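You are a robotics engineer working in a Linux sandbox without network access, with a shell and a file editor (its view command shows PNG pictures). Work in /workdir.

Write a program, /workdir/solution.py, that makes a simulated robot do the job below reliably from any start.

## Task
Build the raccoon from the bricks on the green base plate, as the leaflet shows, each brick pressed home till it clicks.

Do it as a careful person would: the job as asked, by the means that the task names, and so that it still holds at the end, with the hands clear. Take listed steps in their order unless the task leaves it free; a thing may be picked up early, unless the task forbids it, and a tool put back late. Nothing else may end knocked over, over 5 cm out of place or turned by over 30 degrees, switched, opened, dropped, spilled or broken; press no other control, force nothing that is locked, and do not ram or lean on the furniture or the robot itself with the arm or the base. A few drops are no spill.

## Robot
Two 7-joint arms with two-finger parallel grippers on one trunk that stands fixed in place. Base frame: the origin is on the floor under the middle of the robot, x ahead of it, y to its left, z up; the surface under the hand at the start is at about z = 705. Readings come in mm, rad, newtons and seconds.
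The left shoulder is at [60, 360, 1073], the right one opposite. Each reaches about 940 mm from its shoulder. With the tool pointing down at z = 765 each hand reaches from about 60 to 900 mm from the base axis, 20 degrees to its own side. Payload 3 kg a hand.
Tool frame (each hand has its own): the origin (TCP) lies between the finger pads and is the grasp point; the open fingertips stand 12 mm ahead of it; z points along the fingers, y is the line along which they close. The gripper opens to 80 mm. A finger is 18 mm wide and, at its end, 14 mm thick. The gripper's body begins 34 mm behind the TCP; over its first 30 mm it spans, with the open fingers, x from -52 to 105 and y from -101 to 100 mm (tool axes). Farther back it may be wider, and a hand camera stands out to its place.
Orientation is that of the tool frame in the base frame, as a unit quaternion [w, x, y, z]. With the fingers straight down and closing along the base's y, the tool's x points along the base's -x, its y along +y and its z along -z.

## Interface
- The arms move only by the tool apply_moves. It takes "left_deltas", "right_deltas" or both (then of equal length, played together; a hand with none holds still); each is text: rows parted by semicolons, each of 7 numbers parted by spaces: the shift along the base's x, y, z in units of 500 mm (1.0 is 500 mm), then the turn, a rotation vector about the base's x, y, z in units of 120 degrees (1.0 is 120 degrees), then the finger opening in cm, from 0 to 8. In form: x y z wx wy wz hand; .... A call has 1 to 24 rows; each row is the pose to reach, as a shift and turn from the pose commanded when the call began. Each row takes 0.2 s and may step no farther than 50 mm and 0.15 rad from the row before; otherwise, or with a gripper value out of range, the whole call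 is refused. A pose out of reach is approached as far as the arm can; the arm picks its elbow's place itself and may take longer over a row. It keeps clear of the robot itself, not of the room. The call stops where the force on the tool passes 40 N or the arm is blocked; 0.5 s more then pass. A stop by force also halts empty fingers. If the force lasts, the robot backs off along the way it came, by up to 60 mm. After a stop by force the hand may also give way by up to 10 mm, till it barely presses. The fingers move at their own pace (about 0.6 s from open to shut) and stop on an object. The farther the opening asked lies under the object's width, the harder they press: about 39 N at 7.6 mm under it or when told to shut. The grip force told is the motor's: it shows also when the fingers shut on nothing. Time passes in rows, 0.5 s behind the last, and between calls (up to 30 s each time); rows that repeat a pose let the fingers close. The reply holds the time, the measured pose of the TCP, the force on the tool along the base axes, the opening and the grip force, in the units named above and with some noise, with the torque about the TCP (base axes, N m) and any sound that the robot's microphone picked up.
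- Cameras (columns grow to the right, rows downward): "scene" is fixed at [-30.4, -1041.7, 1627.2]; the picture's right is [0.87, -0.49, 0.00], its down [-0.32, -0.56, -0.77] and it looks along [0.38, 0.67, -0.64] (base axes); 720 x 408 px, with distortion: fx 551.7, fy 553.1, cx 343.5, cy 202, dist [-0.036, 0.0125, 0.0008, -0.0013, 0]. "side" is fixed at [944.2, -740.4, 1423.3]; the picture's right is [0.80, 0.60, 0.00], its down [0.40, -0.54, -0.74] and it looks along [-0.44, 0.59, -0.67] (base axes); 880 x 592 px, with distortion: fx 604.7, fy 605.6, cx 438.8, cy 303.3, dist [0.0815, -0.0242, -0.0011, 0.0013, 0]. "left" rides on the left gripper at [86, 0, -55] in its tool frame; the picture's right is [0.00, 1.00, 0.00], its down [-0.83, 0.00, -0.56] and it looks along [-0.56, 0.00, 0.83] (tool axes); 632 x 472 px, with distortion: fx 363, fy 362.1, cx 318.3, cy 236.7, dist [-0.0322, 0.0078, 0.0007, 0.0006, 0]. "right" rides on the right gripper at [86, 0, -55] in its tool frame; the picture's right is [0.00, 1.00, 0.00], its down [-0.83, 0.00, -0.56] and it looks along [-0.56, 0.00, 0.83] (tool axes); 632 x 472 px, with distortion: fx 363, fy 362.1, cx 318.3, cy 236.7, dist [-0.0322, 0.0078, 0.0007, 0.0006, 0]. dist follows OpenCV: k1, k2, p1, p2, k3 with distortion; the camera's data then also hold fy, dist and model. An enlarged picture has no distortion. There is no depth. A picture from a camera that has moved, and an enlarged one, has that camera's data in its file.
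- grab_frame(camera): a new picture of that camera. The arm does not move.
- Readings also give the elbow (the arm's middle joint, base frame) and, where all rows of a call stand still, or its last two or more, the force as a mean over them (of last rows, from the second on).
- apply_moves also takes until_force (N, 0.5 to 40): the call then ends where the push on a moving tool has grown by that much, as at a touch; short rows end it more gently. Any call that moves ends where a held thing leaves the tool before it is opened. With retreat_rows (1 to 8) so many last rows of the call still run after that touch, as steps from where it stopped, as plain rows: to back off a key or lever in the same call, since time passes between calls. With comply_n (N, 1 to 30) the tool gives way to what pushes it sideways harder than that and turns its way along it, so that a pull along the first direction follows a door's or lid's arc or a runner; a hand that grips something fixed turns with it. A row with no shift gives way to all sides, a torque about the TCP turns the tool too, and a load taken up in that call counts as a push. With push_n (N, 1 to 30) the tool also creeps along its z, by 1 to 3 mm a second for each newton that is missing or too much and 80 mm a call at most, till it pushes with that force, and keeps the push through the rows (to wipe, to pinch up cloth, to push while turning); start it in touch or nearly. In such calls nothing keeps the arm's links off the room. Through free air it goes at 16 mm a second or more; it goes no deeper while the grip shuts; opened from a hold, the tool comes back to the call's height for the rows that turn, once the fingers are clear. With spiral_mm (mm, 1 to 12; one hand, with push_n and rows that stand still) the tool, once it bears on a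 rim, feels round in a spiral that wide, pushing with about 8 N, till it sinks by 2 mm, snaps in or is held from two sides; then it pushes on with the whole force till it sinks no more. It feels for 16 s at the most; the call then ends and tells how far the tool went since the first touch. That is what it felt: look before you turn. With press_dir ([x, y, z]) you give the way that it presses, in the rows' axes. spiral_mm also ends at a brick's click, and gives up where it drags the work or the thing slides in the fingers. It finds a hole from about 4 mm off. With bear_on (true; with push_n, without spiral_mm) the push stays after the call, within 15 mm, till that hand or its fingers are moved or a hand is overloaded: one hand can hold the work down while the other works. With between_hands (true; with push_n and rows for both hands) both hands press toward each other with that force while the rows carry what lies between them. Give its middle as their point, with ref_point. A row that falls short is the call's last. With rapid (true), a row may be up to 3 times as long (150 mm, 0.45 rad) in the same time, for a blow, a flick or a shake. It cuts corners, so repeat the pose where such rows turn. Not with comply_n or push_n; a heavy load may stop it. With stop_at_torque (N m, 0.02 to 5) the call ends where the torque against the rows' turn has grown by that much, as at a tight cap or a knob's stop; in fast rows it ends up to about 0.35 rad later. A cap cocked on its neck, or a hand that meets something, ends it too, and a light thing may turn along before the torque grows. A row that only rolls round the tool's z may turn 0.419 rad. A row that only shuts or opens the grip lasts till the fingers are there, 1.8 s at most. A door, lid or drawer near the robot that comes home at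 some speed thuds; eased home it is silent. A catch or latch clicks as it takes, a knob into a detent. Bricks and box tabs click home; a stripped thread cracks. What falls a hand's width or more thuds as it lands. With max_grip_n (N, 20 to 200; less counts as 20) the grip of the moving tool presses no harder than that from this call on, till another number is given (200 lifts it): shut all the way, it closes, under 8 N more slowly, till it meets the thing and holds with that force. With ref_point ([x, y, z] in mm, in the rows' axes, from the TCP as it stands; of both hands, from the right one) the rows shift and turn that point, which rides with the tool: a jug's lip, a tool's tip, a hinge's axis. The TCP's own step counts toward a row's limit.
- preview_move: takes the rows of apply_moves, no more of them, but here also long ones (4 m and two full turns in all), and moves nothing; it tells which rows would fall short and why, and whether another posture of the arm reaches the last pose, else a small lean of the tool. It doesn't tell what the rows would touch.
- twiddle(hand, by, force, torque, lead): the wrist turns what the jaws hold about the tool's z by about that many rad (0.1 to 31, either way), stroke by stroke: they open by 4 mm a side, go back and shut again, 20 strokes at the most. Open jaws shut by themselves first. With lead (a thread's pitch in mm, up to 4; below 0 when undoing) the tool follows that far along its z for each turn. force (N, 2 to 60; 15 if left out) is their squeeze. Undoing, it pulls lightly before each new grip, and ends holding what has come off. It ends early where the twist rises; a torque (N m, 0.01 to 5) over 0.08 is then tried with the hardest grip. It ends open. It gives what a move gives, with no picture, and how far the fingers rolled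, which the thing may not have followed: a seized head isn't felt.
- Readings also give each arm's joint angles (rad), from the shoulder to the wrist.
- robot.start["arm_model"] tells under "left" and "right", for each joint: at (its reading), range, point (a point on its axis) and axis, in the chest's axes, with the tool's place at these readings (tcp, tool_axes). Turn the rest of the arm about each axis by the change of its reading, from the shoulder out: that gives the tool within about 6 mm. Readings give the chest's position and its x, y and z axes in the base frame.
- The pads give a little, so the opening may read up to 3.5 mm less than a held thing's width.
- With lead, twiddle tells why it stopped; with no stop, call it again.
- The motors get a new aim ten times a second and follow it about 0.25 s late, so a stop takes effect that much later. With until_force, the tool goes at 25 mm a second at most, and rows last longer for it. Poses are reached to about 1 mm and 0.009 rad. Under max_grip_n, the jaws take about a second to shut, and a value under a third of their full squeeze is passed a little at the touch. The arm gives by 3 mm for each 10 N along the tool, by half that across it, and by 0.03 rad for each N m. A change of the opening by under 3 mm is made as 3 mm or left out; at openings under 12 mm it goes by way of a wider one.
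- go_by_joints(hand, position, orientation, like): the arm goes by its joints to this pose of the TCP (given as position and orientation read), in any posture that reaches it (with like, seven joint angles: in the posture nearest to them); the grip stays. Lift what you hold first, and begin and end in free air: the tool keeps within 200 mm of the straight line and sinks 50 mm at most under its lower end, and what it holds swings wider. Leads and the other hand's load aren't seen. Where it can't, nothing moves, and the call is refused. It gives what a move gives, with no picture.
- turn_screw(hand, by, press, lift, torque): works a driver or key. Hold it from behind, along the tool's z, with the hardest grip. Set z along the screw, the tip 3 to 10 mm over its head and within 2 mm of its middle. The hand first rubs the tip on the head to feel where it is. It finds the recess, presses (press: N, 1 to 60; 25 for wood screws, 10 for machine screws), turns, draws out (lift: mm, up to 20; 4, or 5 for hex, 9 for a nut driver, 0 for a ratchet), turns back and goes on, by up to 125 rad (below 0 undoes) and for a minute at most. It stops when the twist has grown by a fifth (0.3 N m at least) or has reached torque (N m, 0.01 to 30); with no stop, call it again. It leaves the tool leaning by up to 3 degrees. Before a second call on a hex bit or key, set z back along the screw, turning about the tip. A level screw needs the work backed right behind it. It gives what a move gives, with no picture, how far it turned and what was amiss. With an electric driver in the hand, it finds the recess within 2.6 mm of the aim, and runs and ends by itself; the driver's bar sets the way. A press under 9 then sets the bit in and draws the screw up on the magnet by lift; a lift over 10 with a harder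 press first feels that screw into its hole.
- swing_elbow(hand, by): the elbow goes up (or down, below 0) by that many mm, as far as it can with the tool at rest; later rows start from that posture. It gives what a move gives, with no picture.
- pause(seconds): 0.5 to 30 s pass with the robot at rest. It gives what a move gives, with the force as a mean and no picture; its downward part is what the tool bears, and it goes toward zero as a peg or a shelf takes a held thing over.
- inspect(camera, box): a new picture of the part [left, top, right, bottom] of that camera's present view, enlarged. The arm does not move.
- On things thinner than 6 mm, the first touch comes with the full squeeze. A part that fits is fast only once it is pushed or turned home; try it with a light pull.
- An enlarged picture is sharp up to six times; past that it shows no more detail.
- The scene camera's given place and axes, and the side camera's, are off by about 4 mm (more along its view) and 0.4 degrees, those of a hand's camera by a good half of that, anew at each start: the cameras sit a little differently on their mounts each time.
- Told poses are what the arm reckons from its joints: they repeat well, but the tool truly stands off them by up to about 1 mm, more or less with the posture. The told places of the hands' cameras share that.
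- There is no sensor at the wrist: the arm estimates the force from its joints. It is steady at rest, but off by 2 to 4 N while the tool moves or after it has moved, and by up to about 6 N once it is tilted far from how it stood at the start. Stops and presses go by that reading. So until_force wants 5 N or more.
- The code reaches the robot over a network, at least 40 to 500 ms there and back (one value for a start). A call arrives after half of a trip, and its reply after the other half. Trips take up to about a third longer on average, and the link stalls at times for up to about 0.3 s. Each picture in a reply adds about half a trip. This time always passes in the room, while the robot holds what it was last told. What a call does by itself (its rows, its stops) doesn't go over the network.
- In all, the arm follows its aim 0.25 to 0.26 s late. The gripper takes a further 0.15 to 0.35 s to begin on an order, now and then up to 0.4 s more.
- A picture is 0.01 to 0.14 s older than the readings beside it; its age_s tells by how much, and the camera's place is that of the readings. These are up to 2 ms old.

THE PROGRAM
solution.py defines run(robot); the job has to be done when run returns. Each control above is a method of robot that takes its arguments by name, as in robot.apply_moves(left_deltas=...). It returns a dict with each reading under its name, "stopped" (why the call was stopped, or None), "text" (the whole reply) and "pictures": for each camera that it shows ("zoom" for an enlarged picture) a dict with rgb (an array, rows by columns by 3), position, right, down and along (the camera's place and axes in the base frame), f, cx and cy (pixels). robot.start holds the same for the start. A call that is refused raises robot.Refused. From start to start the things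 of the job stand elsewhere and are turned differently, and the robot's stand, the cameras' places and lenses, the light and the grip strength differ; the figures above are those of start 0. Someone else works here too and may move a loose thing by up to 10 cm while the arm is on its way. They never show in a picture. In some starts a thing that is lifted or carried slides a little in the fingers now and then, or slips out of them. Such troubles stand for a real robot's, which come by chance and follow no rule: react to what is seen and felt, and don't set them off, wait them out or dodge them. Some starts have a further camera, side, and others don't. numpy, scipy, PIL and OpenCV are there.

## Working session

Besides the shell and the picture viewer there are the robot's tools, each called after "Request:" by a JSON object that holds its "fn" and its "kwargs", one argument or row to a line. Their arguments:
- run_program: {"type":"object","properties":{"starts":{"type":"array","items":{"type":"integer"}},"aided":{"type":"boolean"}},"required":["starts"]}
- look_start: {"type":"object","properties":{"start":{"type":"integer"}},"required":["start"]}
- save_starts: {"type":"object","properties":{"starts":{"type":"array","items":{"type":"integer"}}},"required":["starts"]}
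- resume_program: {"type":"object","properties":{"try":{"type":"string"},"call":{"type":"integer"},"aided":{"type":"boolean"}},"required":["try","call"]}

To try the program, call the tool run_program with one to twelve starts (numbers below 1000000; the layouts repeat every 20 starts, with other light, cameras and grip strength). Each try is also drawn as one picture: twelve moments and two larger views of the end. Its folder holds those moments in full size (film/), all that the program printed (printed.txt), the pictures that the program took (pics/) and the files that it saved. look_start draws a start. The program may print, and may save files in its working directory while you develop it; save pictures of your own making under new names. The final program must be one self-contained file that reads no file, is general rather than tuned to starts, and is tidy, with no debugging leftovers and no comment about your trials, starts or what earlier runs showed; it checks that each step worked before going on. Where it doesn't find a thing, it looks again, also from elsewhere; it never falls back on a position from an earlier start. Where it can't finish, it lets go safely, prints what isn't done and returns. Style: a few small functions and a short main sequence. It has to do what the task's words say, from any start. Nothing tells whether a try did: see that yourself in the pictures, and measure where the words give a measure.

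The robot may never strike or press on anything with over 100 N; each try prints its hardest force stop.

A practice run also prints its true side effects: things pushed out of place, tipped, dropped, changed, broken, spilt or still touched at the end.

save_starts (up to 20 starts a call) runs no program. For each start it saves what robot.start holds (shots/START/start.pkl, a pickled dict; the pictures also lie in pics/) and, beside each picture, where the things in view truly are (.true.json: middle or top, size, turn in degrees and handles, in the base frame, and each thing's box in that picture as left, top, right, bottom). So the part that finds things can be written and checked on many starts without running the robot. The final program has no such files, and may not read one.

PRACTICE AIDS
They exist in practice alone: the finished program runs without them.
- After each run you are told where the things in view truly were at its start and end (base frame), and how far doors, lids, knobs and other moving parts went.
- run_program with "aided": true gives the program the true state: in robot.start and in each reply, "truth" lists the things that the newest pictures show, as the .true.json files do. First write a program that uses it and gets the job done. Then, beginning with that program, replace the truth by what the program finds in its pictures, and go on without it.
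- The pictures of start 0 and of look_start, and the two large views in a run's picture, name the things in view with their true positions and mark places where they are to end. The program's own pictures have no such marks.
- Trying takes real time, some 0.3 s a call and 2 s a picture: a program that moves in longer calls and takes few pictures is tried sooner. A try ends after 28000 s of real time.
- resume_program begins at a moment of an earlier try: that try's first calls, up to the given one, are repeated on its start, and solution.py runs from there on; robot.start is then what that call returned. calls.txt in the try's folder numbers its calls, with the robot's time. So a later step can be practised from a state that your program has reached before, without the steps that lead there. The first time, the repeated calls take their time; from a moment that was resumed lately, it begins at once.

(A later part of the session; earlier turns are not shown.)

```bash
cd /workdir; ls -la . src dev; cat src/10_shapes.py
```

```text
.:
total 36
drwxr-xr-x  8 agent agent 4096 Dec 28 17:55 .
drwxr-xr-x 22 root  root  4096 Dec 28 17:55 ..
drwxr-xr-x  2 agent agent 4096 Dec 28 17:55 dev
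drwxr-xr-x  2 agent agent 4096 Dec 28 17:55 pics
drwxr-xr-x 16 agent agent 4096 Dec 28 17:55 runs
drwxr-xr-x 22 agent agent 4096 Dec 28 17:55 shots
-rw-r--r--  1 agent agent 3505 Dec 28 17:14 solution.py
drwxr-xr-x  2 agent agent 4096 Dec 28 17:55 src
drwxr-xr-x  3 agent agent 4096 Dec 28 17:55 start0

dev:
total 18268
drwxr-xr-x 2 agent agent    4096 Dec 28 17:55 .
drwxr-xr-x 8 agent agent    4096 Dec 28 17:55 ..
-rw-r--r-- 1 agent agent  254638 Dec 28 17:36 a.jpg
-rw-r--r-- 1 agent agent    3124 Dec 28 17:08 collect.py
-rw-r--r-- 1 agent agent 3581887 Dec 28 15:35 leaf.png
-rw-r--r-- 1 agent agent 1187336 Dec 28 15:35 leaf0.png
-rw-r--r-- 1 agent agent     503 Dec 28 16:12 mont.py
-rw-r--r-- 1 agent agent    1659 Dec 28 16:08 motion0.py
-rw-r--r-- 1 agent agent    1793 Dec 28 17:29 mounts.pkl
-rw-r--r-- 1 agent agent 3531534 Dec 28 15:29 side0.png
-rw-r--r-- 1 agent agent 3404128 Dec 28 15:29 side12.png
-rw-r--r-- 1 agent agent 3381460 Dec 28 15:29 side18.png
-rw-r--r-- 1 agent agent 3285088 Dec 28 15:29 side6.png
-rw-r--r-- 1 agent agent     896 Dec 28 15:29 summ.py
-rw-r--r-- 1 agent agent    1304 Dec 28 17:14 t1.py
-rw-r--r-- 1 agent agent    1863 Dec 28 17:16 t2.py
-rw-r--r-- 1 agent agent    1374 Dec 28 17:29 t3.py
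-rw-r--r-- 1 agent agent    1395 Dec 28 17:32 t4.py
-rw-r--r-- 1 agent agent    1152 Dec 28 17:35 t5.py
-rw-r--r-- 1 agent agent    1902 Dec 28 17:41 t6.py
-rw-r--r-- 1 agent agent    2024 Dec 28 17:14 vt.py

src:
total 28
drwxr-xr-x 2 agent agent 4096 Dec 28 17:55 .
drwxr-xr-x 8 agent agent 4096 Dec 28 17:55 ..
-rw-r--r-- 1 agent agent 4167 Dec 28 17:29 10_shapes.py
-rw-r--r-- 1 agent agent 7243 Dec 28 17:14 20_vision.py
-rw-r--r-- 1 agent agent 3458 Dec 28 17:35 25_recognise.py
"""Builds the brick raccoon on the green base plate with both arms. Lengths are in mm, angles in rad."""
from collections import namedtuple
from itertools import product

import cv2
import numpy as np
from numpy.linalg import inv, norm
from scipy.optimize import least_squares
from scipy.spatial.transform import Rotation

# ---------------------------------------------------------------- poses (4 x 4 matrices)

X, Y, Z = np.eye(3)


def shift(offset):
    pose = np.eye(4)
    pose[:3, 3] = offset
    return pose


def turn(rotvec):
    pose = np.eye(4)
    pose[:3, :3] = cv2.Rodrigues(np.asarray(rotvec, float))[0]
    return pose


def from_six(six):
    return shift(six[:3]) @ turn(six[3:])


def to_six(pose):
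    return np.r_[pose[:3, 3], Rotation.from_matrix(pose[:3, :3]).as_rotvec()]


def apply(pose, points):
    return np.asarray(points) @ pose[:3, :3].T + pose[:3, 3]


def heading(pose):
    return np.arctan2(pose[1, 0], pose[0, 0])


def wrap(angle):
    return (angle + np.pi) % (2 * np.pi) - np.pi


def unit(vectors):
    return vectors / np.maximum(norm(vectors, axis=-1, keepdims=True), 1e-9)


# ---------------------------------------------------------------- shapes

PITCH, HEIGHT, PLATE_HEIGHT = 16.0, 19.1, 6.1
STUD_HEIGHT, STUD_RADIUS, HOLE_RADIUS = 4.45, 4.65, 2.8
Edges = namedtuple("Edges", "points tangents outward lengths")


class Shape:
    """A convex profile in x and z drawn out along y, with hollow studs on top."""

    def __init__(self, profile, width, studs=()):
        ring = np.array([[x, 0, z] for x, z in profile], float)
        normals = unit(np.cross(np.roll(ring, -1, 0) - ring, -Y))
        self.normals = np.vstack([normals, Y, -Y])
        self.limits = np.r_[(normals * ring).sum(1), width / 2, width / 2]
        front, back = ring - Y * width / 2, ring + Y * width / 2
        self.corners = np.vstack([front, back])
        self.size = np.ptp(self.corners, axis=0)
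        self.studs = np.array([[x, y, self.size[2]] for x, y in studs]).reshape(-1, 3)
        rows = []
        for a, b in [*zip(front, np.roll(front, 1, 0)), *zip(back, np.roll(back, 1, 0)), *zip(front, back)]:
            count = max(1, round(norm(b - a) / 3))
            rows += [(a + (b - a) * (i + 0.5) / count, unit(b - a), 0 * X, 3.0) for i in range(count)]
        for stud, angle in product(self.studs + Z * STUD_HEIGHT, np.arange(12) * np.pi / 6):
            radial = X * np.cos(angle) + Y * np.sin(angle)
            rows.append((stud + radial * HOLE_RADIUS, np.cross(Z, radial), radial, 1.6))
            rows.append((stud + radial * STUD_RADIUS - Z * 0.1, np.cross(Z, radial), 0 * X, 1.6))
        self.edges = Edges(*map(np.array, zip(*rows)))

    def hides(self, eye, points):
        """Tells for each point whether the shape stands between it and the eye."""
        rays = points - eye + 1e-9
        ends = 1 - 0.3 / norm(rays, axis=1)
        slope = rays @ self.normals.T
        cut = (self.limits - 0.05 - self.normals @ eye) / slope
        enter, leave = np.where(slope < 0, cut, 0).max(1), np.where(slope > 0, cut, 9).min(1)
        hidden = enter < np.minimum(leave, ends)
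        slab = np.sort((self.size[2] + np.array([0, STUD_HEIGHT - 0.4]) - eye[2]) / rays[:, 2:], axis=1)
        slab[:, 1] = np.minimum(slab[:, 1], ends)
        studs, flat = (self.studs - eye)[:, :2], rays[:, :2]
        along, square = flat @ studs.T, (flat ** 2).sum(1, keepdims=True)
        nearest = np.clip(along / square, slab[:, :1], slab[:, 1:])
        miss = nearest ** 2 * square - 2 * nearest * along + (studs ** 2).sum(1)
        return hidden | ((miss < STUD_RADIUS ** 2).any(1) & (slab[:, 0] < slab[:, 1]))


def block(columns, rows=2, height=HEIGHT):
    half = columns * PITCH / 2 - 0.15
    studs = product(*[(np.arange(n) - (n - 1) / 2) * PITCH for n in (columns, rows)])
    return Shape([(-half, 0), (half, 0), (half, height), (-half, height)], rows * PITCH - 0.3, studs)


PLATE = block(10, 6, PLATE_HEIGHT)
SHAPES = {f"2x{n}": block(n) for n in (2, 3, 4, 6)}
SHAPES["slope"] = Shape([(-15.85, 0), (15.85, 0), (15.85, HEIGHT), (0.1, HEIGHT), (-15.85, 6.7)], 31.7,
                        [(8, -8), (8, 8)])
```

```bash
cd /workdir; cat src/20_vision.py; cat src/25_recognise.py
```

```text
# ---------------------------------------------------------------- fitting shapes to pictures


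class View:
    """An undistorted picture with its camera."""

    def __init__(self, picture, mount_error=np.eye(4)):
        self.told = shift(picture["position"])
        self.told[:3, :3] = np.column_stack([picture[axis] for axis in ("right", "down", "along")])
        self.pose = self.told @ mount_error
        self.eye = self.pose[:3, 3]
        self.f, self.centre = picture["f"], np.array([picture["cx"], picture["cy"]])
        self.rgb = np.asarray(picture["rgb"], np.float32)
        self.size = np.array(self.rgb.shape[1::-1])
        red, green, blue = cv2.split(np.log(cv2.GaussianBlur(self.rgb, (0, 0), 0.9) + 15))
        self.tones = cv2.merge([(red + green + blue) / 3, (red + green) / 2 - blue, green - red])

    def project(self, points):
        local = apply(inv(self.pose), points)
        return local[..., :2] / np.maximum(local[..., 2:], 1) * self.f + self.centre

    def on_level(self, pixels, z):
        flat = (np.asarray(pixels) - self.centre) / self.f
        rays = flat @ self.pose[:3, :2].T + self.pose[:3, 2]
        return self.eye + rays * (z - self.eye[2]) / rays[..., 2:]

    def scale(self, point):
        """Pixels per mm at a point."""
        return self.f / max((point - self.eye) @ self.pose[:3, 2], 30)

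    def shows(self, points, margin=4):
        pixels = self.project(points)
        return ((pixels > margin) & (pixels < self.size - 1 - margin)).all(-1)


def visible_edges(view, parts, covers=()):
    """The edge points of parts, given as (shape, pose), that neither they nor the covers hide."""
    placed = [(apply(pose, s.edges.points), s.edges.tangents @ pose[:3, :3].T, s.edges.outward @ pose[:3, :3].T,
               s.edges.lengths) for s, pose in parts]
    edges = Edges(*map(np.concatenate, zip(*placed)))
    keep = view.shows(edges.points)
    for shape, pose in [*parts, *covers]:
        keep[keep] = ~shape.hides(apply(inv(pose), view.eye), apply(inv(pose), edges.points[keep]))
    return Edges(*(field[keep] for field in edges))


def sample(image, pixels):
    flat = pixels.reshape(len(pixels), -1, 2).astype(np.float32)
    values = cv2.remap(image, flat, None, cv2.INTER_LINEAR, borderMode=cv2.BORDER_REPLICATE)
    return values.reshape(*pixels.shape[:-1], -1)


def match_edges(view, edges, motion, spread):
    """Seeks the picture's edge across each edge point. Gives the directions, offsets (px) and qualities."""
    pixels = view.project(apply(motion, edges.points))
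    along = view.project(apply(motion, edges.points + edges.tangents * edges.lengths[:, None])) - pixels
    across = unit(along[:, ::-1] * [1, -1])
    outward = view.project(apply(motion, edges.points + edges.outward)) - pixels
    brighter = np.sign(np.round((outward * across).sum(1), 4))
    steps = np.arange(-int(2.5 * spread) - 3, int(2.5 * spread) + 4)
    grid = (pixels[:, None, None] + steps[:, None, None] * across[:, None, None]
            + np.linspace(-0.45, 0.45, 7)[:, None] * along[:, None, None])
    profile = sample(view.tones, grid).mean(2)
    slope = (profile[:, 2:] - profile[:, :-2]) / 2
    strength = norm(slope, axis=2) * (slope[..., 0] * brighter[:, None] >= 0)
    before, here, after = strength[:, :-2], strength[:, 1:-1], strength[:, 2:]
    offsets = steps[2:-2] + np.clip((after - before) / np.maximum(4 * here - 2 * before - 2 * after, 1e-6), -1, 1)
    quality = (here >= before) * (here > after) * here ** 2 / (here ** 2 + 0.015 ** 2)
    quality *= np.exp(-0.5 * (offsets / spread) ** 2)
    best = np.arange(len(pixels)), (quality * np.sqrt(here)).argmax(1)
    return across, offsets[best], quality[best]


def align(view, parts, frame, freedom, covers=(), reach=1.0):
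    """Moves the parts together onto the picture's edges.

    freedom tells how far they may plausibly shift along and turn about the frame's axes.
    Gives the motion, the share of their edges that was found, and the length of edge in view.
    """
    six, motion = np.zeros(6), np.eye(4)
    stiffness = np.diag(1 / np.square(freedom))
    scale = view.scale(frame[:3, 3])
    finest = max(0.9, 0.25 * scale)
    for i, spread in enumerate([*np.geomspace(max(reach * scale, finest), finest, 7), finest, finest]):
        if i in (0, 5):
            edges = visible_edges(view, [(shape, motion @ pose) for shape, pose in parts], covers)
            undo = inv(motion)
            if len(edges.points) < 12:
                return motion, 0.0, 0.0
        across, offsets, quality = match_edges(view, edges, motion @ undo, spread)
        points = apply(motion @ undo, edges.points)
        local = apply(inv(view.pose), points)
        pull = np.c_[across, -(across * local[:, :2]).sum(1) / local[:, 2]] * view.f / local[:, 2:]
        pull = pull @ view.pose[:3, :3].T @ frame[:3, :3]
        jacobian = np.c_[pull, np.cross(apply(inv(frame), points) - six[:3], pull)]
        weighted = jacobian.T * quality / spread ** 2
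        six += np.linalg.solve(weighted @ jacobian + stiffness, weighted @ offsets - stiffness @ six)
        motion = frame @ from_six(six) @ inv(frame)
    return motion, np.average(quality, weights=edges.lengths), edges.lengths.sum()


def edge_maps(view, factor):
    """How clear an edge lies near each pixel of the shrunk picture, for eight directions."""
    small = cv2.resize(view.tones, None, fx=factor, fy=factor, interpolation=cv2.INTER_AREA)
    dx, dy = (cv2.Sobel(small, cv2.CV_32F, *order) / 8 for order in ((1, 0), (0, 1)))
    total = (dx ** 2 + dy ** 2).sum(2)
    clear = total / (total + 0.02 ** 2 + 0.5 * cv2.blur(total, (7, 7)))
    shares = [((dx * np.cos(a) + dy * np.sin(a)) ** 2).sum(2) / (total + 1e-9) for a in np.arange(8) * np.pi / 8]
    return np.array([cv2.dilate(np.float32(clear * share ** 3), np.ones((2, 2))) for share in shares])


def slide(view, guesses, reach, covers=()):
    """Slides each guess, a list of parts, level to where its edges suit the picture best.

    Gives a score and the shift for each.
    """
    scale = view.scale(guesses[0][0][1][:3, 3])
    factor = min(1, 1.5 / scale)
    pad = int(reach * scale * factor) + 1
    maps = np.pad(edge_maps(view, factor), ((0, 0), (pad, pad + 2), (pad, pad + 2)))
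    windows = np.lib.stride_tricks.sliding_window_view(maps, (2 * pad + 1,) * 2, axis=(1, 2))
    results = []
    for parts in guesses:
        edges = visible_edges(view, parts, covers)
        if len(edges.points) < 12:
            results.append((-np.inf, np.eye(4)))
            continue
        pixels = view.project(edges.points)
        along = view.project(edges.points + edges.tangents) - pixels
        direction = np.round(np.arctan2(along[:, 0], -along[:, 1]) * 8 / np.pi).astype(int) % 8
        columns, rows = np.round((pixels + 0.5) * factor).astype(int).T
        scores = np.tensordot(np.float32(edges.lengths), windows[direction, rows, columns], 1)
        step = (np.array(np.unravel_index(scores.argmax(), scores.shape))[::-1] - pad) / factor
        middle = edges.points.mean(0)
        results.append((scores.max() - 0.3 * edges.lengths.sum(),
                        shift(view.on_level(view.project(middle) + step, middle[2]) - middle)))
    return results

Fit = namedtuple("Fit", "score index pose quality")


def locate(view, guesses, reach, freedom, covers=(), tries=3):
    """Finds which guess, given as (parts, pose), the picture shows, and its exact pose.

    The freedom counts about upright axes that turn with the guess.
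    """
    placed = [[(shape, pose @ place) for shape, place in parts] for parts, pose in guesses]
    slid = slide(view, placed, reach, covers)
    fits = []
    for i in np.argsort([-score for score, _ in slid])[:tries]:
        step = slid[i][1]
        pose = step @ guesses[i][1]
        frame = shift(pose[:3, 3]) @ turn(Z * heading(pose))
        motion, quality, length = align(view, [(s, step @ p) for s, p in placed[i]], frame, freedom, covers)
        fits.append(Fit((quality - 0.55) * length if length else -np.inf, i, motion @ pose, quality))
    return max(fits, key=lambda fit: fit.score)


# ---------------------------------------------------------------- telling things apart

Brick = namedtuple("Brick", "colour kind pose")
COLOURS = {"2x2": ("black", "white"), "2x3": ("black",), "2x4": ("grey", "white"), "2x6": ("black", "grey"),
           "slope": ("black", "grey")}
SHADES = {"black": -1.15, "grey": -0.35, "white": 0.1}
GOOD_FIT = 0.6


def colour_masks(view):
    """The colourless and the light green pixels, judged against the wood that fills most of the picture."""
    _, warm, green = cv2.split(cv2.GaussianBlur(view.tones, (0, 0), 1))
    woody = warm - 1.5 * green
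    wood = (woody > 0.3) & (green < 0.02)
    level, tint = (np.median(woody[wood]), np.median(green[wood])) if wood.mean() > 0.03 else (0.55, -0.1)
    lime = (green > tint + 0.18) & (green < tint + 0.45) & (warm > level - 0.3)
    return (woody < level - 0.27) & (woody > level - 0.85) & ~lime, lime


def outline_mask(view, parts, grow=0):
    mask = np.zeros(view.size[::-1], np.uint8)
    for shape, pose in parts:
        corners = np.clip(view.project(apply(pose, shape.corners)), -20000, 20000)
        cv2.fillConvexPoly(mask, cv2.convexHull(np.int32(np.round(corners))), 1)
    return cv2.distanceTransform(1 - mask, cv2.DIST_L2, 3) <= grow


def shade(view, shape, pose):
    """How light a brick's duller parts are against its surroundings; glare hardly changes that."""
    scale = view.scale(pose[:3, 3])
    inside, near, far = (outline_mask(view, [(shape, pose)], grow * scale) for grow in (0, 5, 16))
    light = view.tones[..., 0]
    return np.percentile(light[inside], [5, 15, 30]).mean() - np.median(light[far & ~near])


def recognise(view, spot, covers=()):
    """The upright brick that covers a spot, or None."""
    guesses, kinds = [], []
    for kind, shape in SHAPES.items():
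        spare = round(shape.size[0] / PITCH) - 2
        span = {"2x2": np.pi / 2, "slope": 2 * np.pi}.get(kind, np.pi)
        for angle, along in product(np.arange(0, span, np.pi / (18 + 5 * spare)), np.arange(spare + 1) - spare / 2):
            guesses.append(([(shape, np.eye(4))], shift(spot) @ turn(Z * angle) @ shift(X * along * PITCH)))
            kinds.append(kind)
    fit = locate(view, guesses, 10, [5, 5, 3, 0.003, 0.003, 0.2], covers, tries=14)
    if fit.quality < GOOD_FIT:
        return None
    kind = kinds[fit.index]
    seen = shade(view, SHAPES[kind], fit.pose)
    DEBUG("recognise", kind, "q %.2f shade %.2f" % (fit.quality, seen), fit.pose[:3, 3])
    return Brick(min(COLOURS[kind], key=lambda colour: abs(SHADES[colour] - seen)), kind, fit.pose)
```

```bash
cd /workdir; cat dev/vt.py; cat dev/motion0.py; cat dev/t3.py; cat dev/t6.py; cat solution.py | tail -80
```

```text
import sys,glob,pickle,json,time
for f in sorted(glob.glob('/workdir/src/[12]*.py')): exec(open(f).read())
np.set_printoptions(precision=2,suppress=True,linewidth=200)
def undist(p):
    if 'dist' not in p: return p
    K=np.array([[p['f'],0,p['cx']],[0,p['fy'],p['cy']],[0,0,1]]); K2=K.copy(); K2[1,1]=p['f']
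    m=cv2.initUndistortRectifyMap(K,np.array(p['dist'],float),None,K2,(632,472),cv2.CV_32FC1)
    return dict(p,rgb=cv2.remap(p['rgb'],*m,cv2.INTER_CUBIC,borderMode=cv2.BORDER_REPLICATE))
def loadpic(f):
    p=json.load(open(f[:-4]+'.json')); p['rgb']=cv2.imread(f)[...,::-1]; return undist(p)
def truth(s):
    T={}
    for f in glob.glob(f'/workdir/shots/{s%20}/pics/*.true.json'):
        for t in json.load(open(f))['things']: T[(t['name'],tuple(t['centre']))]=t
    return list(T.values())
def kind(t):
    n=t['name']
    return 'slope' if 'sloped' in n else '2x%d'%dict(two=2,three=3,four=4,six=6)[n.split()[1].split('-')[2]]
def tpose(t): return shift([*t['centre'][:2],t['foot_top_z'][0]])@turn(Z*np.radians(t['yaw']))
def draw(view,parts,covers=(),k=2,crop=None,size=None):
    im=np.ascontiguousarray((255*(view.rgb[...,::-1]/255)**.65).astype('uint8')); im=cv2.resize(im,None,fx=k,fy=k,interpolation=cv2.INTER_CUBIC)
    e=visible_edges(view,parts,covers)
    if len(e.points)==0: return im if size is None else cv2.resize(im,size)
    px=(view.project(e.points)+.5)*k-.5
    _,_,q=match_edges(view,e,np.eye(4),max(.9,.25*view.scale(e.points.mean(0))))
    for p,qq in zip(px,q): cv2.circle(im,tuple(int(v*16) for v in p),20,(0,255,255) if qq>.4 else (0,0,255),-1,cv2.LINE_AA,4)
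    if crop:
        c=(px.min(0)+px.max(0))/2; r=np.ptp(px,axis=0).max()/2+crop
        im=cv2.getRectSubPix(im,(int(2*r),int(2*r)),tuple(c))
    return im if size is None else cv2.resize(im,size,interpolation=cv2.INTER_AREA)
def grid(ims,cols,f='/workdir/dev/a.jpg'):
    ims=list(ims)
    while len(ims)%cols: ims.append(ims[0]*0)
    cv2.imwrite(f,np.vstack([np.hstack(ims[i:i+cols]) for i in range(0,len(ims),cols)]))
import numpy as np, cv2, pickle
from scipy.spatial.transform import Rotation as Rot
np.set_printoptions(precision=2,suppress=True,linewidth=200)
DOWN=np.diag([-1.,1,-1])
def Rz(a): return Rot.from_rotvec([0,0,a]).as_matrix()
def Ry(a): return Rot.from_rotvec([0,a,0]).as_matrix()
def q2R(q): return Rot.from_quat([q[1],q[2],q[3],q[0]]).as_matrix()
def wrap(a): return (a+np.pi)%(2*np.pi)-np.pi
class Arm:
    def __init__(s,robot,name):
        s.r=robot; s.n=name; s.read(robot.start); s.g=s.opening
    def read(s,o):
        s.o=o; s.p=np.array(o[s.n+'_position'],float); s.R=q2R(o[s.n+'_orientation']); s.opening=o[s.n+'_opening']; s.F=np.array(o[s.n+'_ft_force'])
    def go(s,p=None,R=None,g=None,step=45,hold=0,tag='',**kw):
        p=s.p if p is None else np.array(p,float); R=s.R if R is None else R
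        if g is not None: s.g=g
        while True:
            d=p-s.p; w=Rot.from_matrix(R@s.R.T).as_rotvec()
            n=max(1,int(np.ceil(max(np.linalg.norm(d)/step,np.linalg.norm(w)/0.14))))
            m=min(n,24-hold)
            fr=[i/n for i in range(1,m+1)]+([1]*hold if m==n else [])
            rows=';'.join(' '.join('%.6f'%v for v in [*(d*f/500),*(w*f/np.radians(120)),min(8,s.g/10)]) for f in fr)
            o=s.r.apply_moves(**{s.n+'_deltas':rows},**kw); s.read(o)
            extra={k:v for k,v in o.items() if not k.startswith(('left','right','chest')) and k not in ('text','truth','pictures') and v is not None}
            print(s.n,tag,'p',s.p,'err',s.p-p,np.degrees(Rot.from_matrix(s.R@R.T).as_rotvec()),'F',s.F,'T',o[s.n+'_torque'],'op',s.opening,o[s.n+'_gripper_force'],extra)
            if o['stopped'] or m==n: return o
exec(open('/workdir/dev/vt.py').read())
M={}
for s in (3,8,10,12,15):
  L=pickle.load(open(f'runs/008_start{s}/log.pkl','rb'))
  for h in ('left','right'):
    D=[]
    for l in L:
        if l['tag']=='plate' and l['hand']==h:
            v=View(l['pic']); S=PLATE; P0=tpose(l['t'])
            G=[shift(Z*z)@P0 for z in (-8,-4,0,4,8)]; r=slide(v,[[(S,g)] for g in G],8); i=np.argmax([x[0] for x in r]); P=r[i][1]@G[i]
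            m,q,n=align(v,[(S,P)],P,[5,5,5,.02,.02,.05]); P=m@P; D.append((v,inv(v.pose)@P,q))
    def res(x):
        pl=shift(x[:3])@P0@turn(Z*x[3])
        return np.concatenate([to_six(inv(pl)@v.told@from_six(x[4:])@c)/[.25,.25,.25,.002,.002,.002] for v,c,q in D]+[x[4:]/[3,3,5,.005,.005,.005]])
    r=least_squares(res,np.zeros(10),x_scale=[1,1,1,.01,1,1,1,.01,.01,.01]); x=r.x; R=r.fun[:-6].reshape(-1,6); M[s,h]=from_six(x[4:])
    print(s,h,np.array([d[2] for d in D]),'plate',x[:3],'mount',x[4:7],np.degrees(x[7:]),'rms',np.sqrt((R**2).mean(0)))
    for l in L:
        if l['tag']=='hover' and l['hand']==h:
            v=View(l['pic'],M[s,h]); S=SHAPES[kind(l['t'])]; P0=tpose(l['t'])@turn(Z*np.pi); P=slide(v,[[(S,P0)]],8)[0][1]@P0
            m,q,n=align(v,[(S,P)],P,[5,5,5,.005,.005,.05]); P=m@P; print('     ',l['t']['name'],'%.2f'%q,P[:3,3]-P0[:3,3])
print(np.sqrt(np.diag(inv(r.jac.T@r.jac))))
pickle.dump(M,open('dev/mounts.pkl','wb'))
exec(open('/workdir/dev/vt.py').read())
M=pickle.load(open('dev/mounts.pkl','rb')); st={}
def feats(v,S,P):
    scale = v.scale(P[:3, 3])
    inside, near, far = (outline_mask(v, [(S, P)], grow * scale) for grow in (0, 3, 14))
    light=v.tones[...,0]; plain,_=colour_masks(v); bg=np.median(light[far&~near&~plain]) if (far&~near&~plain).any() else np.median(light[far&~near])
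    a=np.arange(24)*np.pi/12; rad=np.c_[np.cos(a),np.sin(a),0*a]; eye=apply(inv(P),v.eye)
    def ring(r,z):
        p=(S.studs[:,None]+rad*r+Z*z).reshape(-1,3); p=p[~S.hides(eye,p)]; return sample(light,v.project(apply(P,p))[None]).ravel()
    rim,top,hole,side=ring(3.7,STUD_HEIGHT),ring(6.6,0),ring(1.6,STUD_HEIGHT),ring(4.7,2.2)
    pc=np.percentile(light[inside],[10,25,50,75])
    m=np.median
    return np.r_[pc,m(rim),m(top),m(hole),m(side),(pc[1]+pc[2])/2,(m(hole)+pc[2])/2,min(pc[2],m(hole)+.5),min(pc[2],pc[0]+.35),min(pc[3],pc[0]+.5)]-bg
for f in glob.glob('runs/00[68]_*/log.pkl'):
  s=int(f.split('start')[1].split('/')[0]); T=truth(s)
  for l in pickle.load(open(f,'rb')):
    if l['tag'] not in('far','hover'): continue
    v=View(undist(l['pic']),M.get((s,l['hand']),np.eye(4)))
    for t in ([l['t']] if 't' in l else T):
        if 'brick' not in t['name']: continue
        S=SHAPES[kind(t)]; P=tpose(t)@turn(Z*np.pi); c=apply(P,S.corners)
        if not v.shows(c).all() or ('t' not in l and v.project(c)[:,1].max()>320): continue
        r=locate(v,[([(S,np.eye(4))],P)],8,[5,5,5,.003,.003,.1])
        if r.quality>.7: st.setdefault((l['tag'],t['name'][:5]),[]).append(feats(v,S,r.pose))
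for k,x in sorted(st.items()): print(k,len(x),'\n  ',np.min(x,0),'\n  ',np.max(x,0))
A={c:np.vstack([x for k,x in st.items() if k[1]==c]) for c in ('black','grey ','white')}
for a,b in (('black','grey '),('grey ','white')): print(A[b].min(0)-A[a].max(0),'\n',(A[b].mean(0)-A[a].mean(0))/(A[a].std(0)+A[b].std(0)))
import numpy as np, cv2, pickle
from scipy.spatial.transform import Rotation as Rot
np.set_printoptions(precision=2,suppress=True,linewidth=200)
DOWN=np.diag([-1.,1,-1])
def Rz(a): return Rot.from_rotvec([0,0,a]).as_matrix()
def Ry(a): return Rot.from_rotvec([0,a,0]).as_matrix()
def q2R(q): return Rot.from_quat([q[1],q[2],q[3],q[0]]).as_matrix()
def wrap(a): return (a+np.pi)%(2*np.pi)-np.pi
class Arm:
    def __init__(s,robot,name):
        s.r=robot; s.n=name; s.read(robot.start); s.g=s.opening
    def read(s,o):
        s.o=o; s.p=np.array(o[s.n+'_position'],float); s.R=q2R(o[s.n+'_orientation']); s.opening=o[s.n+'_opening']; s.F=np.array(o[s.n+'_ft_force'])
    def go(s,p=None,R=None,g=None,step=45,hold=0,tag='',**kw):
        p=s.p if p is None else np.array(p,float); R=s.R if R is None else R
        if g is not None: s.g=g
        while True:
            d=p-s.p; w=Rot.from_matrix(R@s.R.T).as_rotvec()
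            n=max(1,int(np.ceil(max(np.linalg.norm(d)/step,np.linalg.norm(w)/0.14))))
            m=min(n,24-hold)
            fr=[i/n for i in range(1,m+1)]+([1]*hold if m==n else [])
            rows=';'.join(' '.join('%.6f'%v for v in [*(d*f/500),*(w*f/np.radians(120)),min(8,s.g/10)]) for f in fr)
            o=s.r.apply_moves(**{s.n+'_deltas':rows},**kw); s.read(o)
            extra={k:v for k,v in o.items() if not k.startswith(('left','right','chest')) and k not in ('text','truth','pictures') and v is not None}
            if o["stopped"] or np.linalg.norm(s.p-p)>2 and m==n: print(s.n,tag,'p',s.p,'err',s.p-p,np.degrees(Rot.from_matrix(s.R@R.T).as_rotvec()),'F',s.F,'T',o[s.n+'_torque'],'op',s.opening,o[s.n+'_gripper_force'],extra)
            if o['stopped'] or m==n: return o
def run(robot):
    A={h:Arm(robot,h) for h in ('left','right')}
    T=robot.start['truth']; log=[]
    def snap(a,tag,pt=None,r=0,t=None):
        box=[0,0,632,472]
        if pt is not None:
            l=np.array([[0,1,0],[-.827,0,-.562],[-.562,0,.827]])@(a.R.T@(pt-a.p)-[86,0,-55]); u,v=l[:2]/l[2]*363+[318,237]; h=r*363/l[2]
            box=[int(x) for x in np.clip([u-h*4/3,v-h,u+h*4/3,v+h],0,[632,472,632,472])]
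        o=robot.inspect(camera=a.n,box=box)
        log.append(dict(tag=tag,hand=a.n,pic=o['pictures']['zoom'],p=a.p,R=a.R,t=t,box=box))
    plate=[t for t in T if 'plate' in t['name']][0]; pc=np.array(plate['centre'])
    for h,sg in (('left',1),('right',-1)):
        a=A[h]; a.go([500,pc[1]+sg*300,1056],Ry(np.radians(34))@DOWN); snap(a,'survey')
        for t in T:
            if 'brick' in t['name'] and sg*(t['centre'][1]-pc[1])>0: snap(a,'far',np.array(t['centre']),t['size'][0]/2+30,t)
    rng=np.random.default_rng(int(pc[0]))
    for h,sg,n in (('left',1,2),('right',-1,2)):
        a=A[h]; B=[t for t in T if 'brick' in t['name'] and sg*(t['centre'][1]-pc[1])>0]
        a.go([420,pc[1]+sg*350,1000],DOWN)
        for i in rng.permutation(len(B))[:n]:
            b=B[i]; c=np.array(b['centre']); R=Rz(np.radians((b['yaw']+90)%180-90))@DOWN
            a.go([c[0],c[1],785],R,50); snap(a,'hover',c,b['size'][0]/2+15,b)
        a.go([400,pc[1]+sg*400,950],DOWN)
    for h,sg in (('left',1),('right',-1)):
      a=A[h]
      az=np.arctan2(pc[1]-sg*360,pc[0]-60)
      for yaw,lean in ((0,30),(-70,0),(20,0),(110,0)):
        R=Rz(az-sg*np.radians(yaw))@Ry(np.radians(lean))@DOWN
        a.go(pc-R@(np.array([86,0,-55])+190*np.array([-.45,0,.89])),R,80); snap(a,'plate',pc,60,plate)
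      a.go([400,pc[1]+sg*400,950],DOWN)
    pickle.dump(log,open('log.pkl','wb'))
```

View /workdir/start0/pics/000_side.png

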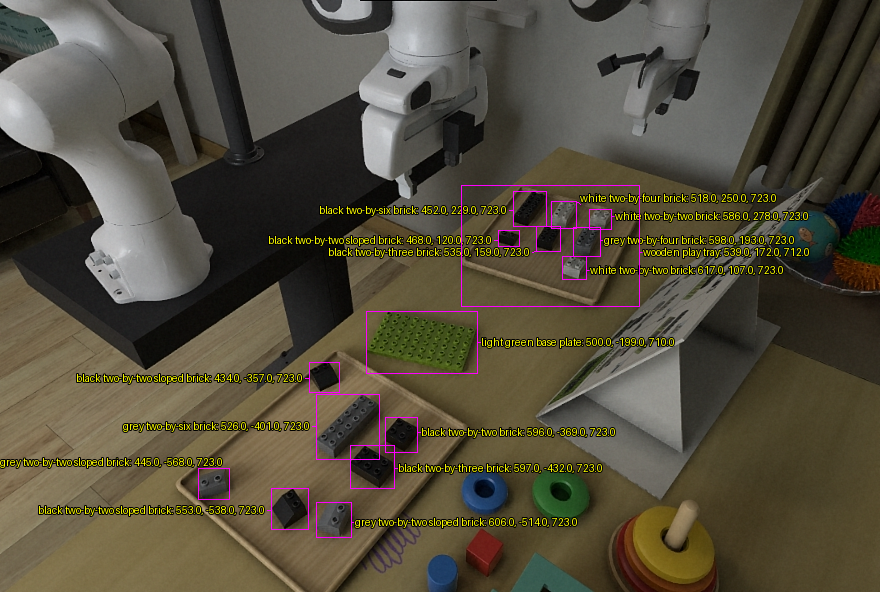

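```bash
cd /workdir; ls runs runs/*; python3 - <<'E'
import pickle,json,glob
s=pickle.load(open('shots/0/start.pkl','rb'))
print(s.keys()); print(s['text'][:1500]); print(s['arm_model'])
t=json.load(open(glob.glob('shots/0/pics/*scene.true.json')[0]))
print(t.keys())
for x in t['things'][:30]: print(x)
E
```

```text
runs:
002_start0
003_start0
004_start0
005_start0
006_start11
006_start13
006_start3
006_start8
007_start13
008_start10
008_start12
008_start15
008_start3
008_start8

runs/002_start0:
calls.txt
film.png
printed.txt
solution.py

runs/003_start0:
calls.txt
film.png
printed.txt
solution.py

runs/004_start0:
calls.txt
film.png
printed.txt
solution.py

runs/005_start0:
calls.txt
film.png
printed.txt
solution.py

runs/006_start11:
calls.txt
film.png
log.pkl
printed.txt
solution.py

runs/006_start13:
calls.txt
film.png
log.pkl
printed.txt
solution.py

runs/006_start3:
calls.txt
film.png
log.pkl
printed.txt
solution.py

runs/006_start8:
calls.txt
film.png
log.pkl
printed.txt
solution.py

runs/007_start13:
calls.txt
film.png
printed.txt
solution.py

runs/008_start10:
calls.txt
film.png
log.pkl
printed.txt
solution.py

runs/008_start12:
calls.txt
film.png
log.pkl
printed.txt
solution.py

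runs/008_start15:
calls.txt
film.png
log.pkl
printed.txt
solution.py

runs/008_start3:
calls.txt
film.png
log.pkl
printed.txt
solution.py

runs/008_start8:
calls.txt
film.png
log.pkl
printed.txt
solution.py
dict_keys(['stopped', 'text', 'time', 'left_position', 'left_orientation', 'left_ft_force', 'left_torque', 'left_opening', 'left_gripper_force', 'left_joint angles', 'left_elbow', 'right_position', 'right_orientation', 'right_ft_force', 'right_torque', 'right_opening', 'right_gripper_force', 'right_joint angles', 'right_elbow', 'chest position', 'chest axes', 'pictures', 'arm_model'])
time: 0.0
left_position: [639.2, 270.0, 953.7]
left_orientation: [-0.002, 0.002, 1.0, 0.001]
left_ft_force: [0.0, 0.0, 0.0]
left_torque: [0.0, 0.0, 0.0]
left_opening: 80.0
left_gripper_force: 0.1
left_joint angles: [0.086, 0.255, 0.072, 2.054, -0.026, 0.838, 0.168]
left_elbow: [217.8, 341.0, 1357.9]
right_position: [525.1, -199.9, 1031.8]
right_orientation: [0.002, 0.0, 1.0, 0.001]
right_ft_force: [0.0, 0.0, 0.0]
right_torque: [0.0, 0.0, 0.0]
right_opening: 80.0
right_gripper_force: 0.2
right_joint angles: [0.23, -0.122, 0.099, 2.318, 0.014, 0.942, 0.319]
right_elbow: [100.2, -342.0, 1396.9]
chest position: [0.1, -0.0, 1073.1]
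chest axes: [[1.0, -0.0002, 0.0], [0.0002, 1.0, 0.0], [0.0, 0.0, 1.0]]
{'left': {'at': [0.08482, 0.25395, 0.07173, 2.05513, -0.02548, 0.83706, 0.16738], 'range': [[-2.86234, 2.86234], [-1.72788, 1.72788], [-2.86234, 2.86234], [0.10472, 3.03687], [-2.86234, 2.86234], [-0.57596, 3.12414], [-3.64774, 2.07694]], 'point': [[60.0, 360.0, 0.0], [60.0, 360.0, 0.0], [139.1, 353.3, 305.9], [218.0, 340.6, 285.2], [553.1, 284.9, 88.0], [553.1, 284.9, 88.0], [639.4, 270.0, -19.3]], 'axis': [[0.0, 0.0, -1.0], [0.0848, 0.9964, 0.0], [-0.2503, 0.0213, -0.9679], [0.1537, 0.988, -0.018], [-0.7294, 0.1258, 0.6724], [0.1706, 0.9853, 0.0008], [0.0035, -0.0014, 1.0]], 'slides': [False, False, False, False, False, False, False], 'tcp': [639.0, 270.2, -119.3], 'tool_axes': [[-1.0, 0.004, 0.0035], [0.004, 1.0, 0.0014], [-0.0035, 0.0014, -1.0]]}, 'right': {'at': [0.23108, -0.12182, 0.09861, 2.31797, 0.01466, 0.94161, 0.31974], 'range': [[-2.86234, 2.86234], [-1.72788, 1.72788], [-2.86234, 2.86234], [0.10472, 3.03687], [-2.86234, 2.86234], [-0.57596, 3.12414], [-3.64774, 2.07694]], 'point': [[60.0, -360.0, 0.0], [60.0, -360.0, 0.0], [22.6, -368.8, 313.7], [100.1, -342.2, 323.6], [440.9, -227.8, 165.5], [440.9, -227.8, 165.5], [524.8, -200.0, 58.8]], 'axis': [[0.0, 0.0, 1.0], [-0.2291, 0.9734, 0.0], [-0.1184, -0.0279, 0.9926], [-0.3232, 0.9463, -0.012], [0.7692, 0.2553, -0.5858], [-0.315, 0.9491, -0.0001], [0.0031, 0.001, -1.0]], 'slides': [False, False, False, False, False, False, False], 'tcp': [525.1, -199.9, -41.2], 'tool_axes': [[-1.0, -0.0007, -0.0031], [-0.0007, 1.0, 0.001], [0.0031, 0.001, -1.0]]}}
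dict_keys(['time_s', 'things'])
{'name': 'light green base plate', 'centre': [500.0, -199.0, 710.0], 'size': [160.0, 96.0, 11.0], 'yaw': -160.0, 'tilt': 0, 'foot_top_z': [705.0, 716.0], 'box': [323, 207, 394, 259]}
{'name': 'black two-by-three brick', 'centre': [535.0, 159.0, 723.0], 'size': [48.0, 32.0, 23.0], 'yaw': 101.0, 'tilt': 0, 'foot_top_z': [711.0, 734.0], 'box': [296, 143, 315, 160]}
{'name': 'black two-by-three brick', 'centre': [597.0, -432.0, 723.0], 'size': [48.0, 32.0, 23.0], 'yaw': -176.0, 'tilt': 0, 'foot_top_z': [711.0, 734.0], 'box': [437, 263, 463, 287]}
{'name': 'black two-by-two brick', 'centre': [596.0, -369.0, 723.0], 'size': [32.0, 32.0, 23.0], 'yaw': 94.0, 'tilt': 0, 'foot_top_z': [711.0, 734.0], 'box': [423, 249, 443, 268]}
{'name': 'grey two-by-six brick', 'centre': [526.0, -401.0, 723.0], 'size': [96.0, 32.0, 23.0], 'yaw': 92.0, 'tilt': 0, 'foot_top_z': [711.0, 734.0], 'box': [398, 259, 437, 297]}
{'name': 'white two-by-two brick', 'centre': [617.0, 107.0, 723.0], 'size': [32.0, 32.0, 23.0], 'yaw': 95.0, 'tilt': 0, 'foot_top_z': [711.0, 734.0], 'box': [331, 146, 347, 160]}
{'name': 'white two-by-two brick', 'centre': [586.0, 278.0, 723.0], 'size': [32.0, 32.0, 23.0], 'yaw': 96.0, 'tilt': 0, 'foot_top_z': [711.0, 734.0], 'box': [296, 122, 310, 135]}
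{'name': 'grey two-by-two sloped brick', 'centre': [606.0, -514.0, 723.0], 'size': [32.0, 32.0, 23.0], 'yaw': -161.0, 'tilt': 0, 'foot_top_z': [711.0, 734.0], 'box': [466, 287, 488, 309]}
{'name': 'grey two-by-two sloped brick', 'centre': [445.0, -568.0, 723.0], 'size': [32.0, 32.0, 23.0], 'yaw': 147.0, 'tilt': 0, 'foot_top_z': [711.0, 734.0], 'box': [423, 338, 441, 358]}
{'name': 'black two-by-two sloped brick', 'centre': [468.0, 120.0, 723.0], 'size': [32.0, 32.0, 23.0], 'yaw': 101.0, 'tilt': 0, 'foot_top_z': [711.0, 734.0], 'box': [283, 160, 299, 173]}
{'name': 'white two-by-four brick', 'centre': [518.0, 250.0, 723.0], 'size': [64.0, 32.0, 23.0], 'yaw': -79.0, 'tilt': 0, 'foot_top_z': [711.0, 734.0], 'box': [276, 129, 298, 147]}
{'name': 'black two-by-six brick', 'centre': [452.0, 229.0, 723.0], 'size': [96.0, 32.0, 23.0], 'yaw': -81.0, 'tilt': 0, 'foot_top_z': [711.0, 734.0], 'box': [256, 136, 283, 160]}
{'name': 'grey two-by-four brick', 'centre': [598.0, 193.0, 723.0], 'size': [64.0, 32.0, 23.0], 'yaw': 100.0, 'tilt': 0, 'foot_top_z': [711.0, 734.0], 'box': [309, 131, 331, 149]}
{'name': 'black two-by-two sloped brick', 'centre': [553.0, -538.0, 723.0], 'size': [32.0, 32.0, 23.0], 'yaw': -105.0, 'tilt': 0, 'foot_top_z': [711.0, 734.0], 'box': [454, 305, 475, 325]}
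{'name': 'black two-by-two sloped brick', 'centre': [434.0, -357.0, 723.0], 'size': [32.0, 32.0, 23.0], 'yaw': -19.0, 'tilt': 0, 'foot_top_z': [711.0, 734.0], 'box': [362, 272, 379, 289]}
{'name': 'wooden play tray', 'centre': [539.0, 172.0, 712.0], 'size': [300.0, 260.0, 14.0], 'yaw': -81.0, 'tilt': 0, 'foot_top_z': [705.0, 719.0], 'box': [241, 116, 371, 194]}
```

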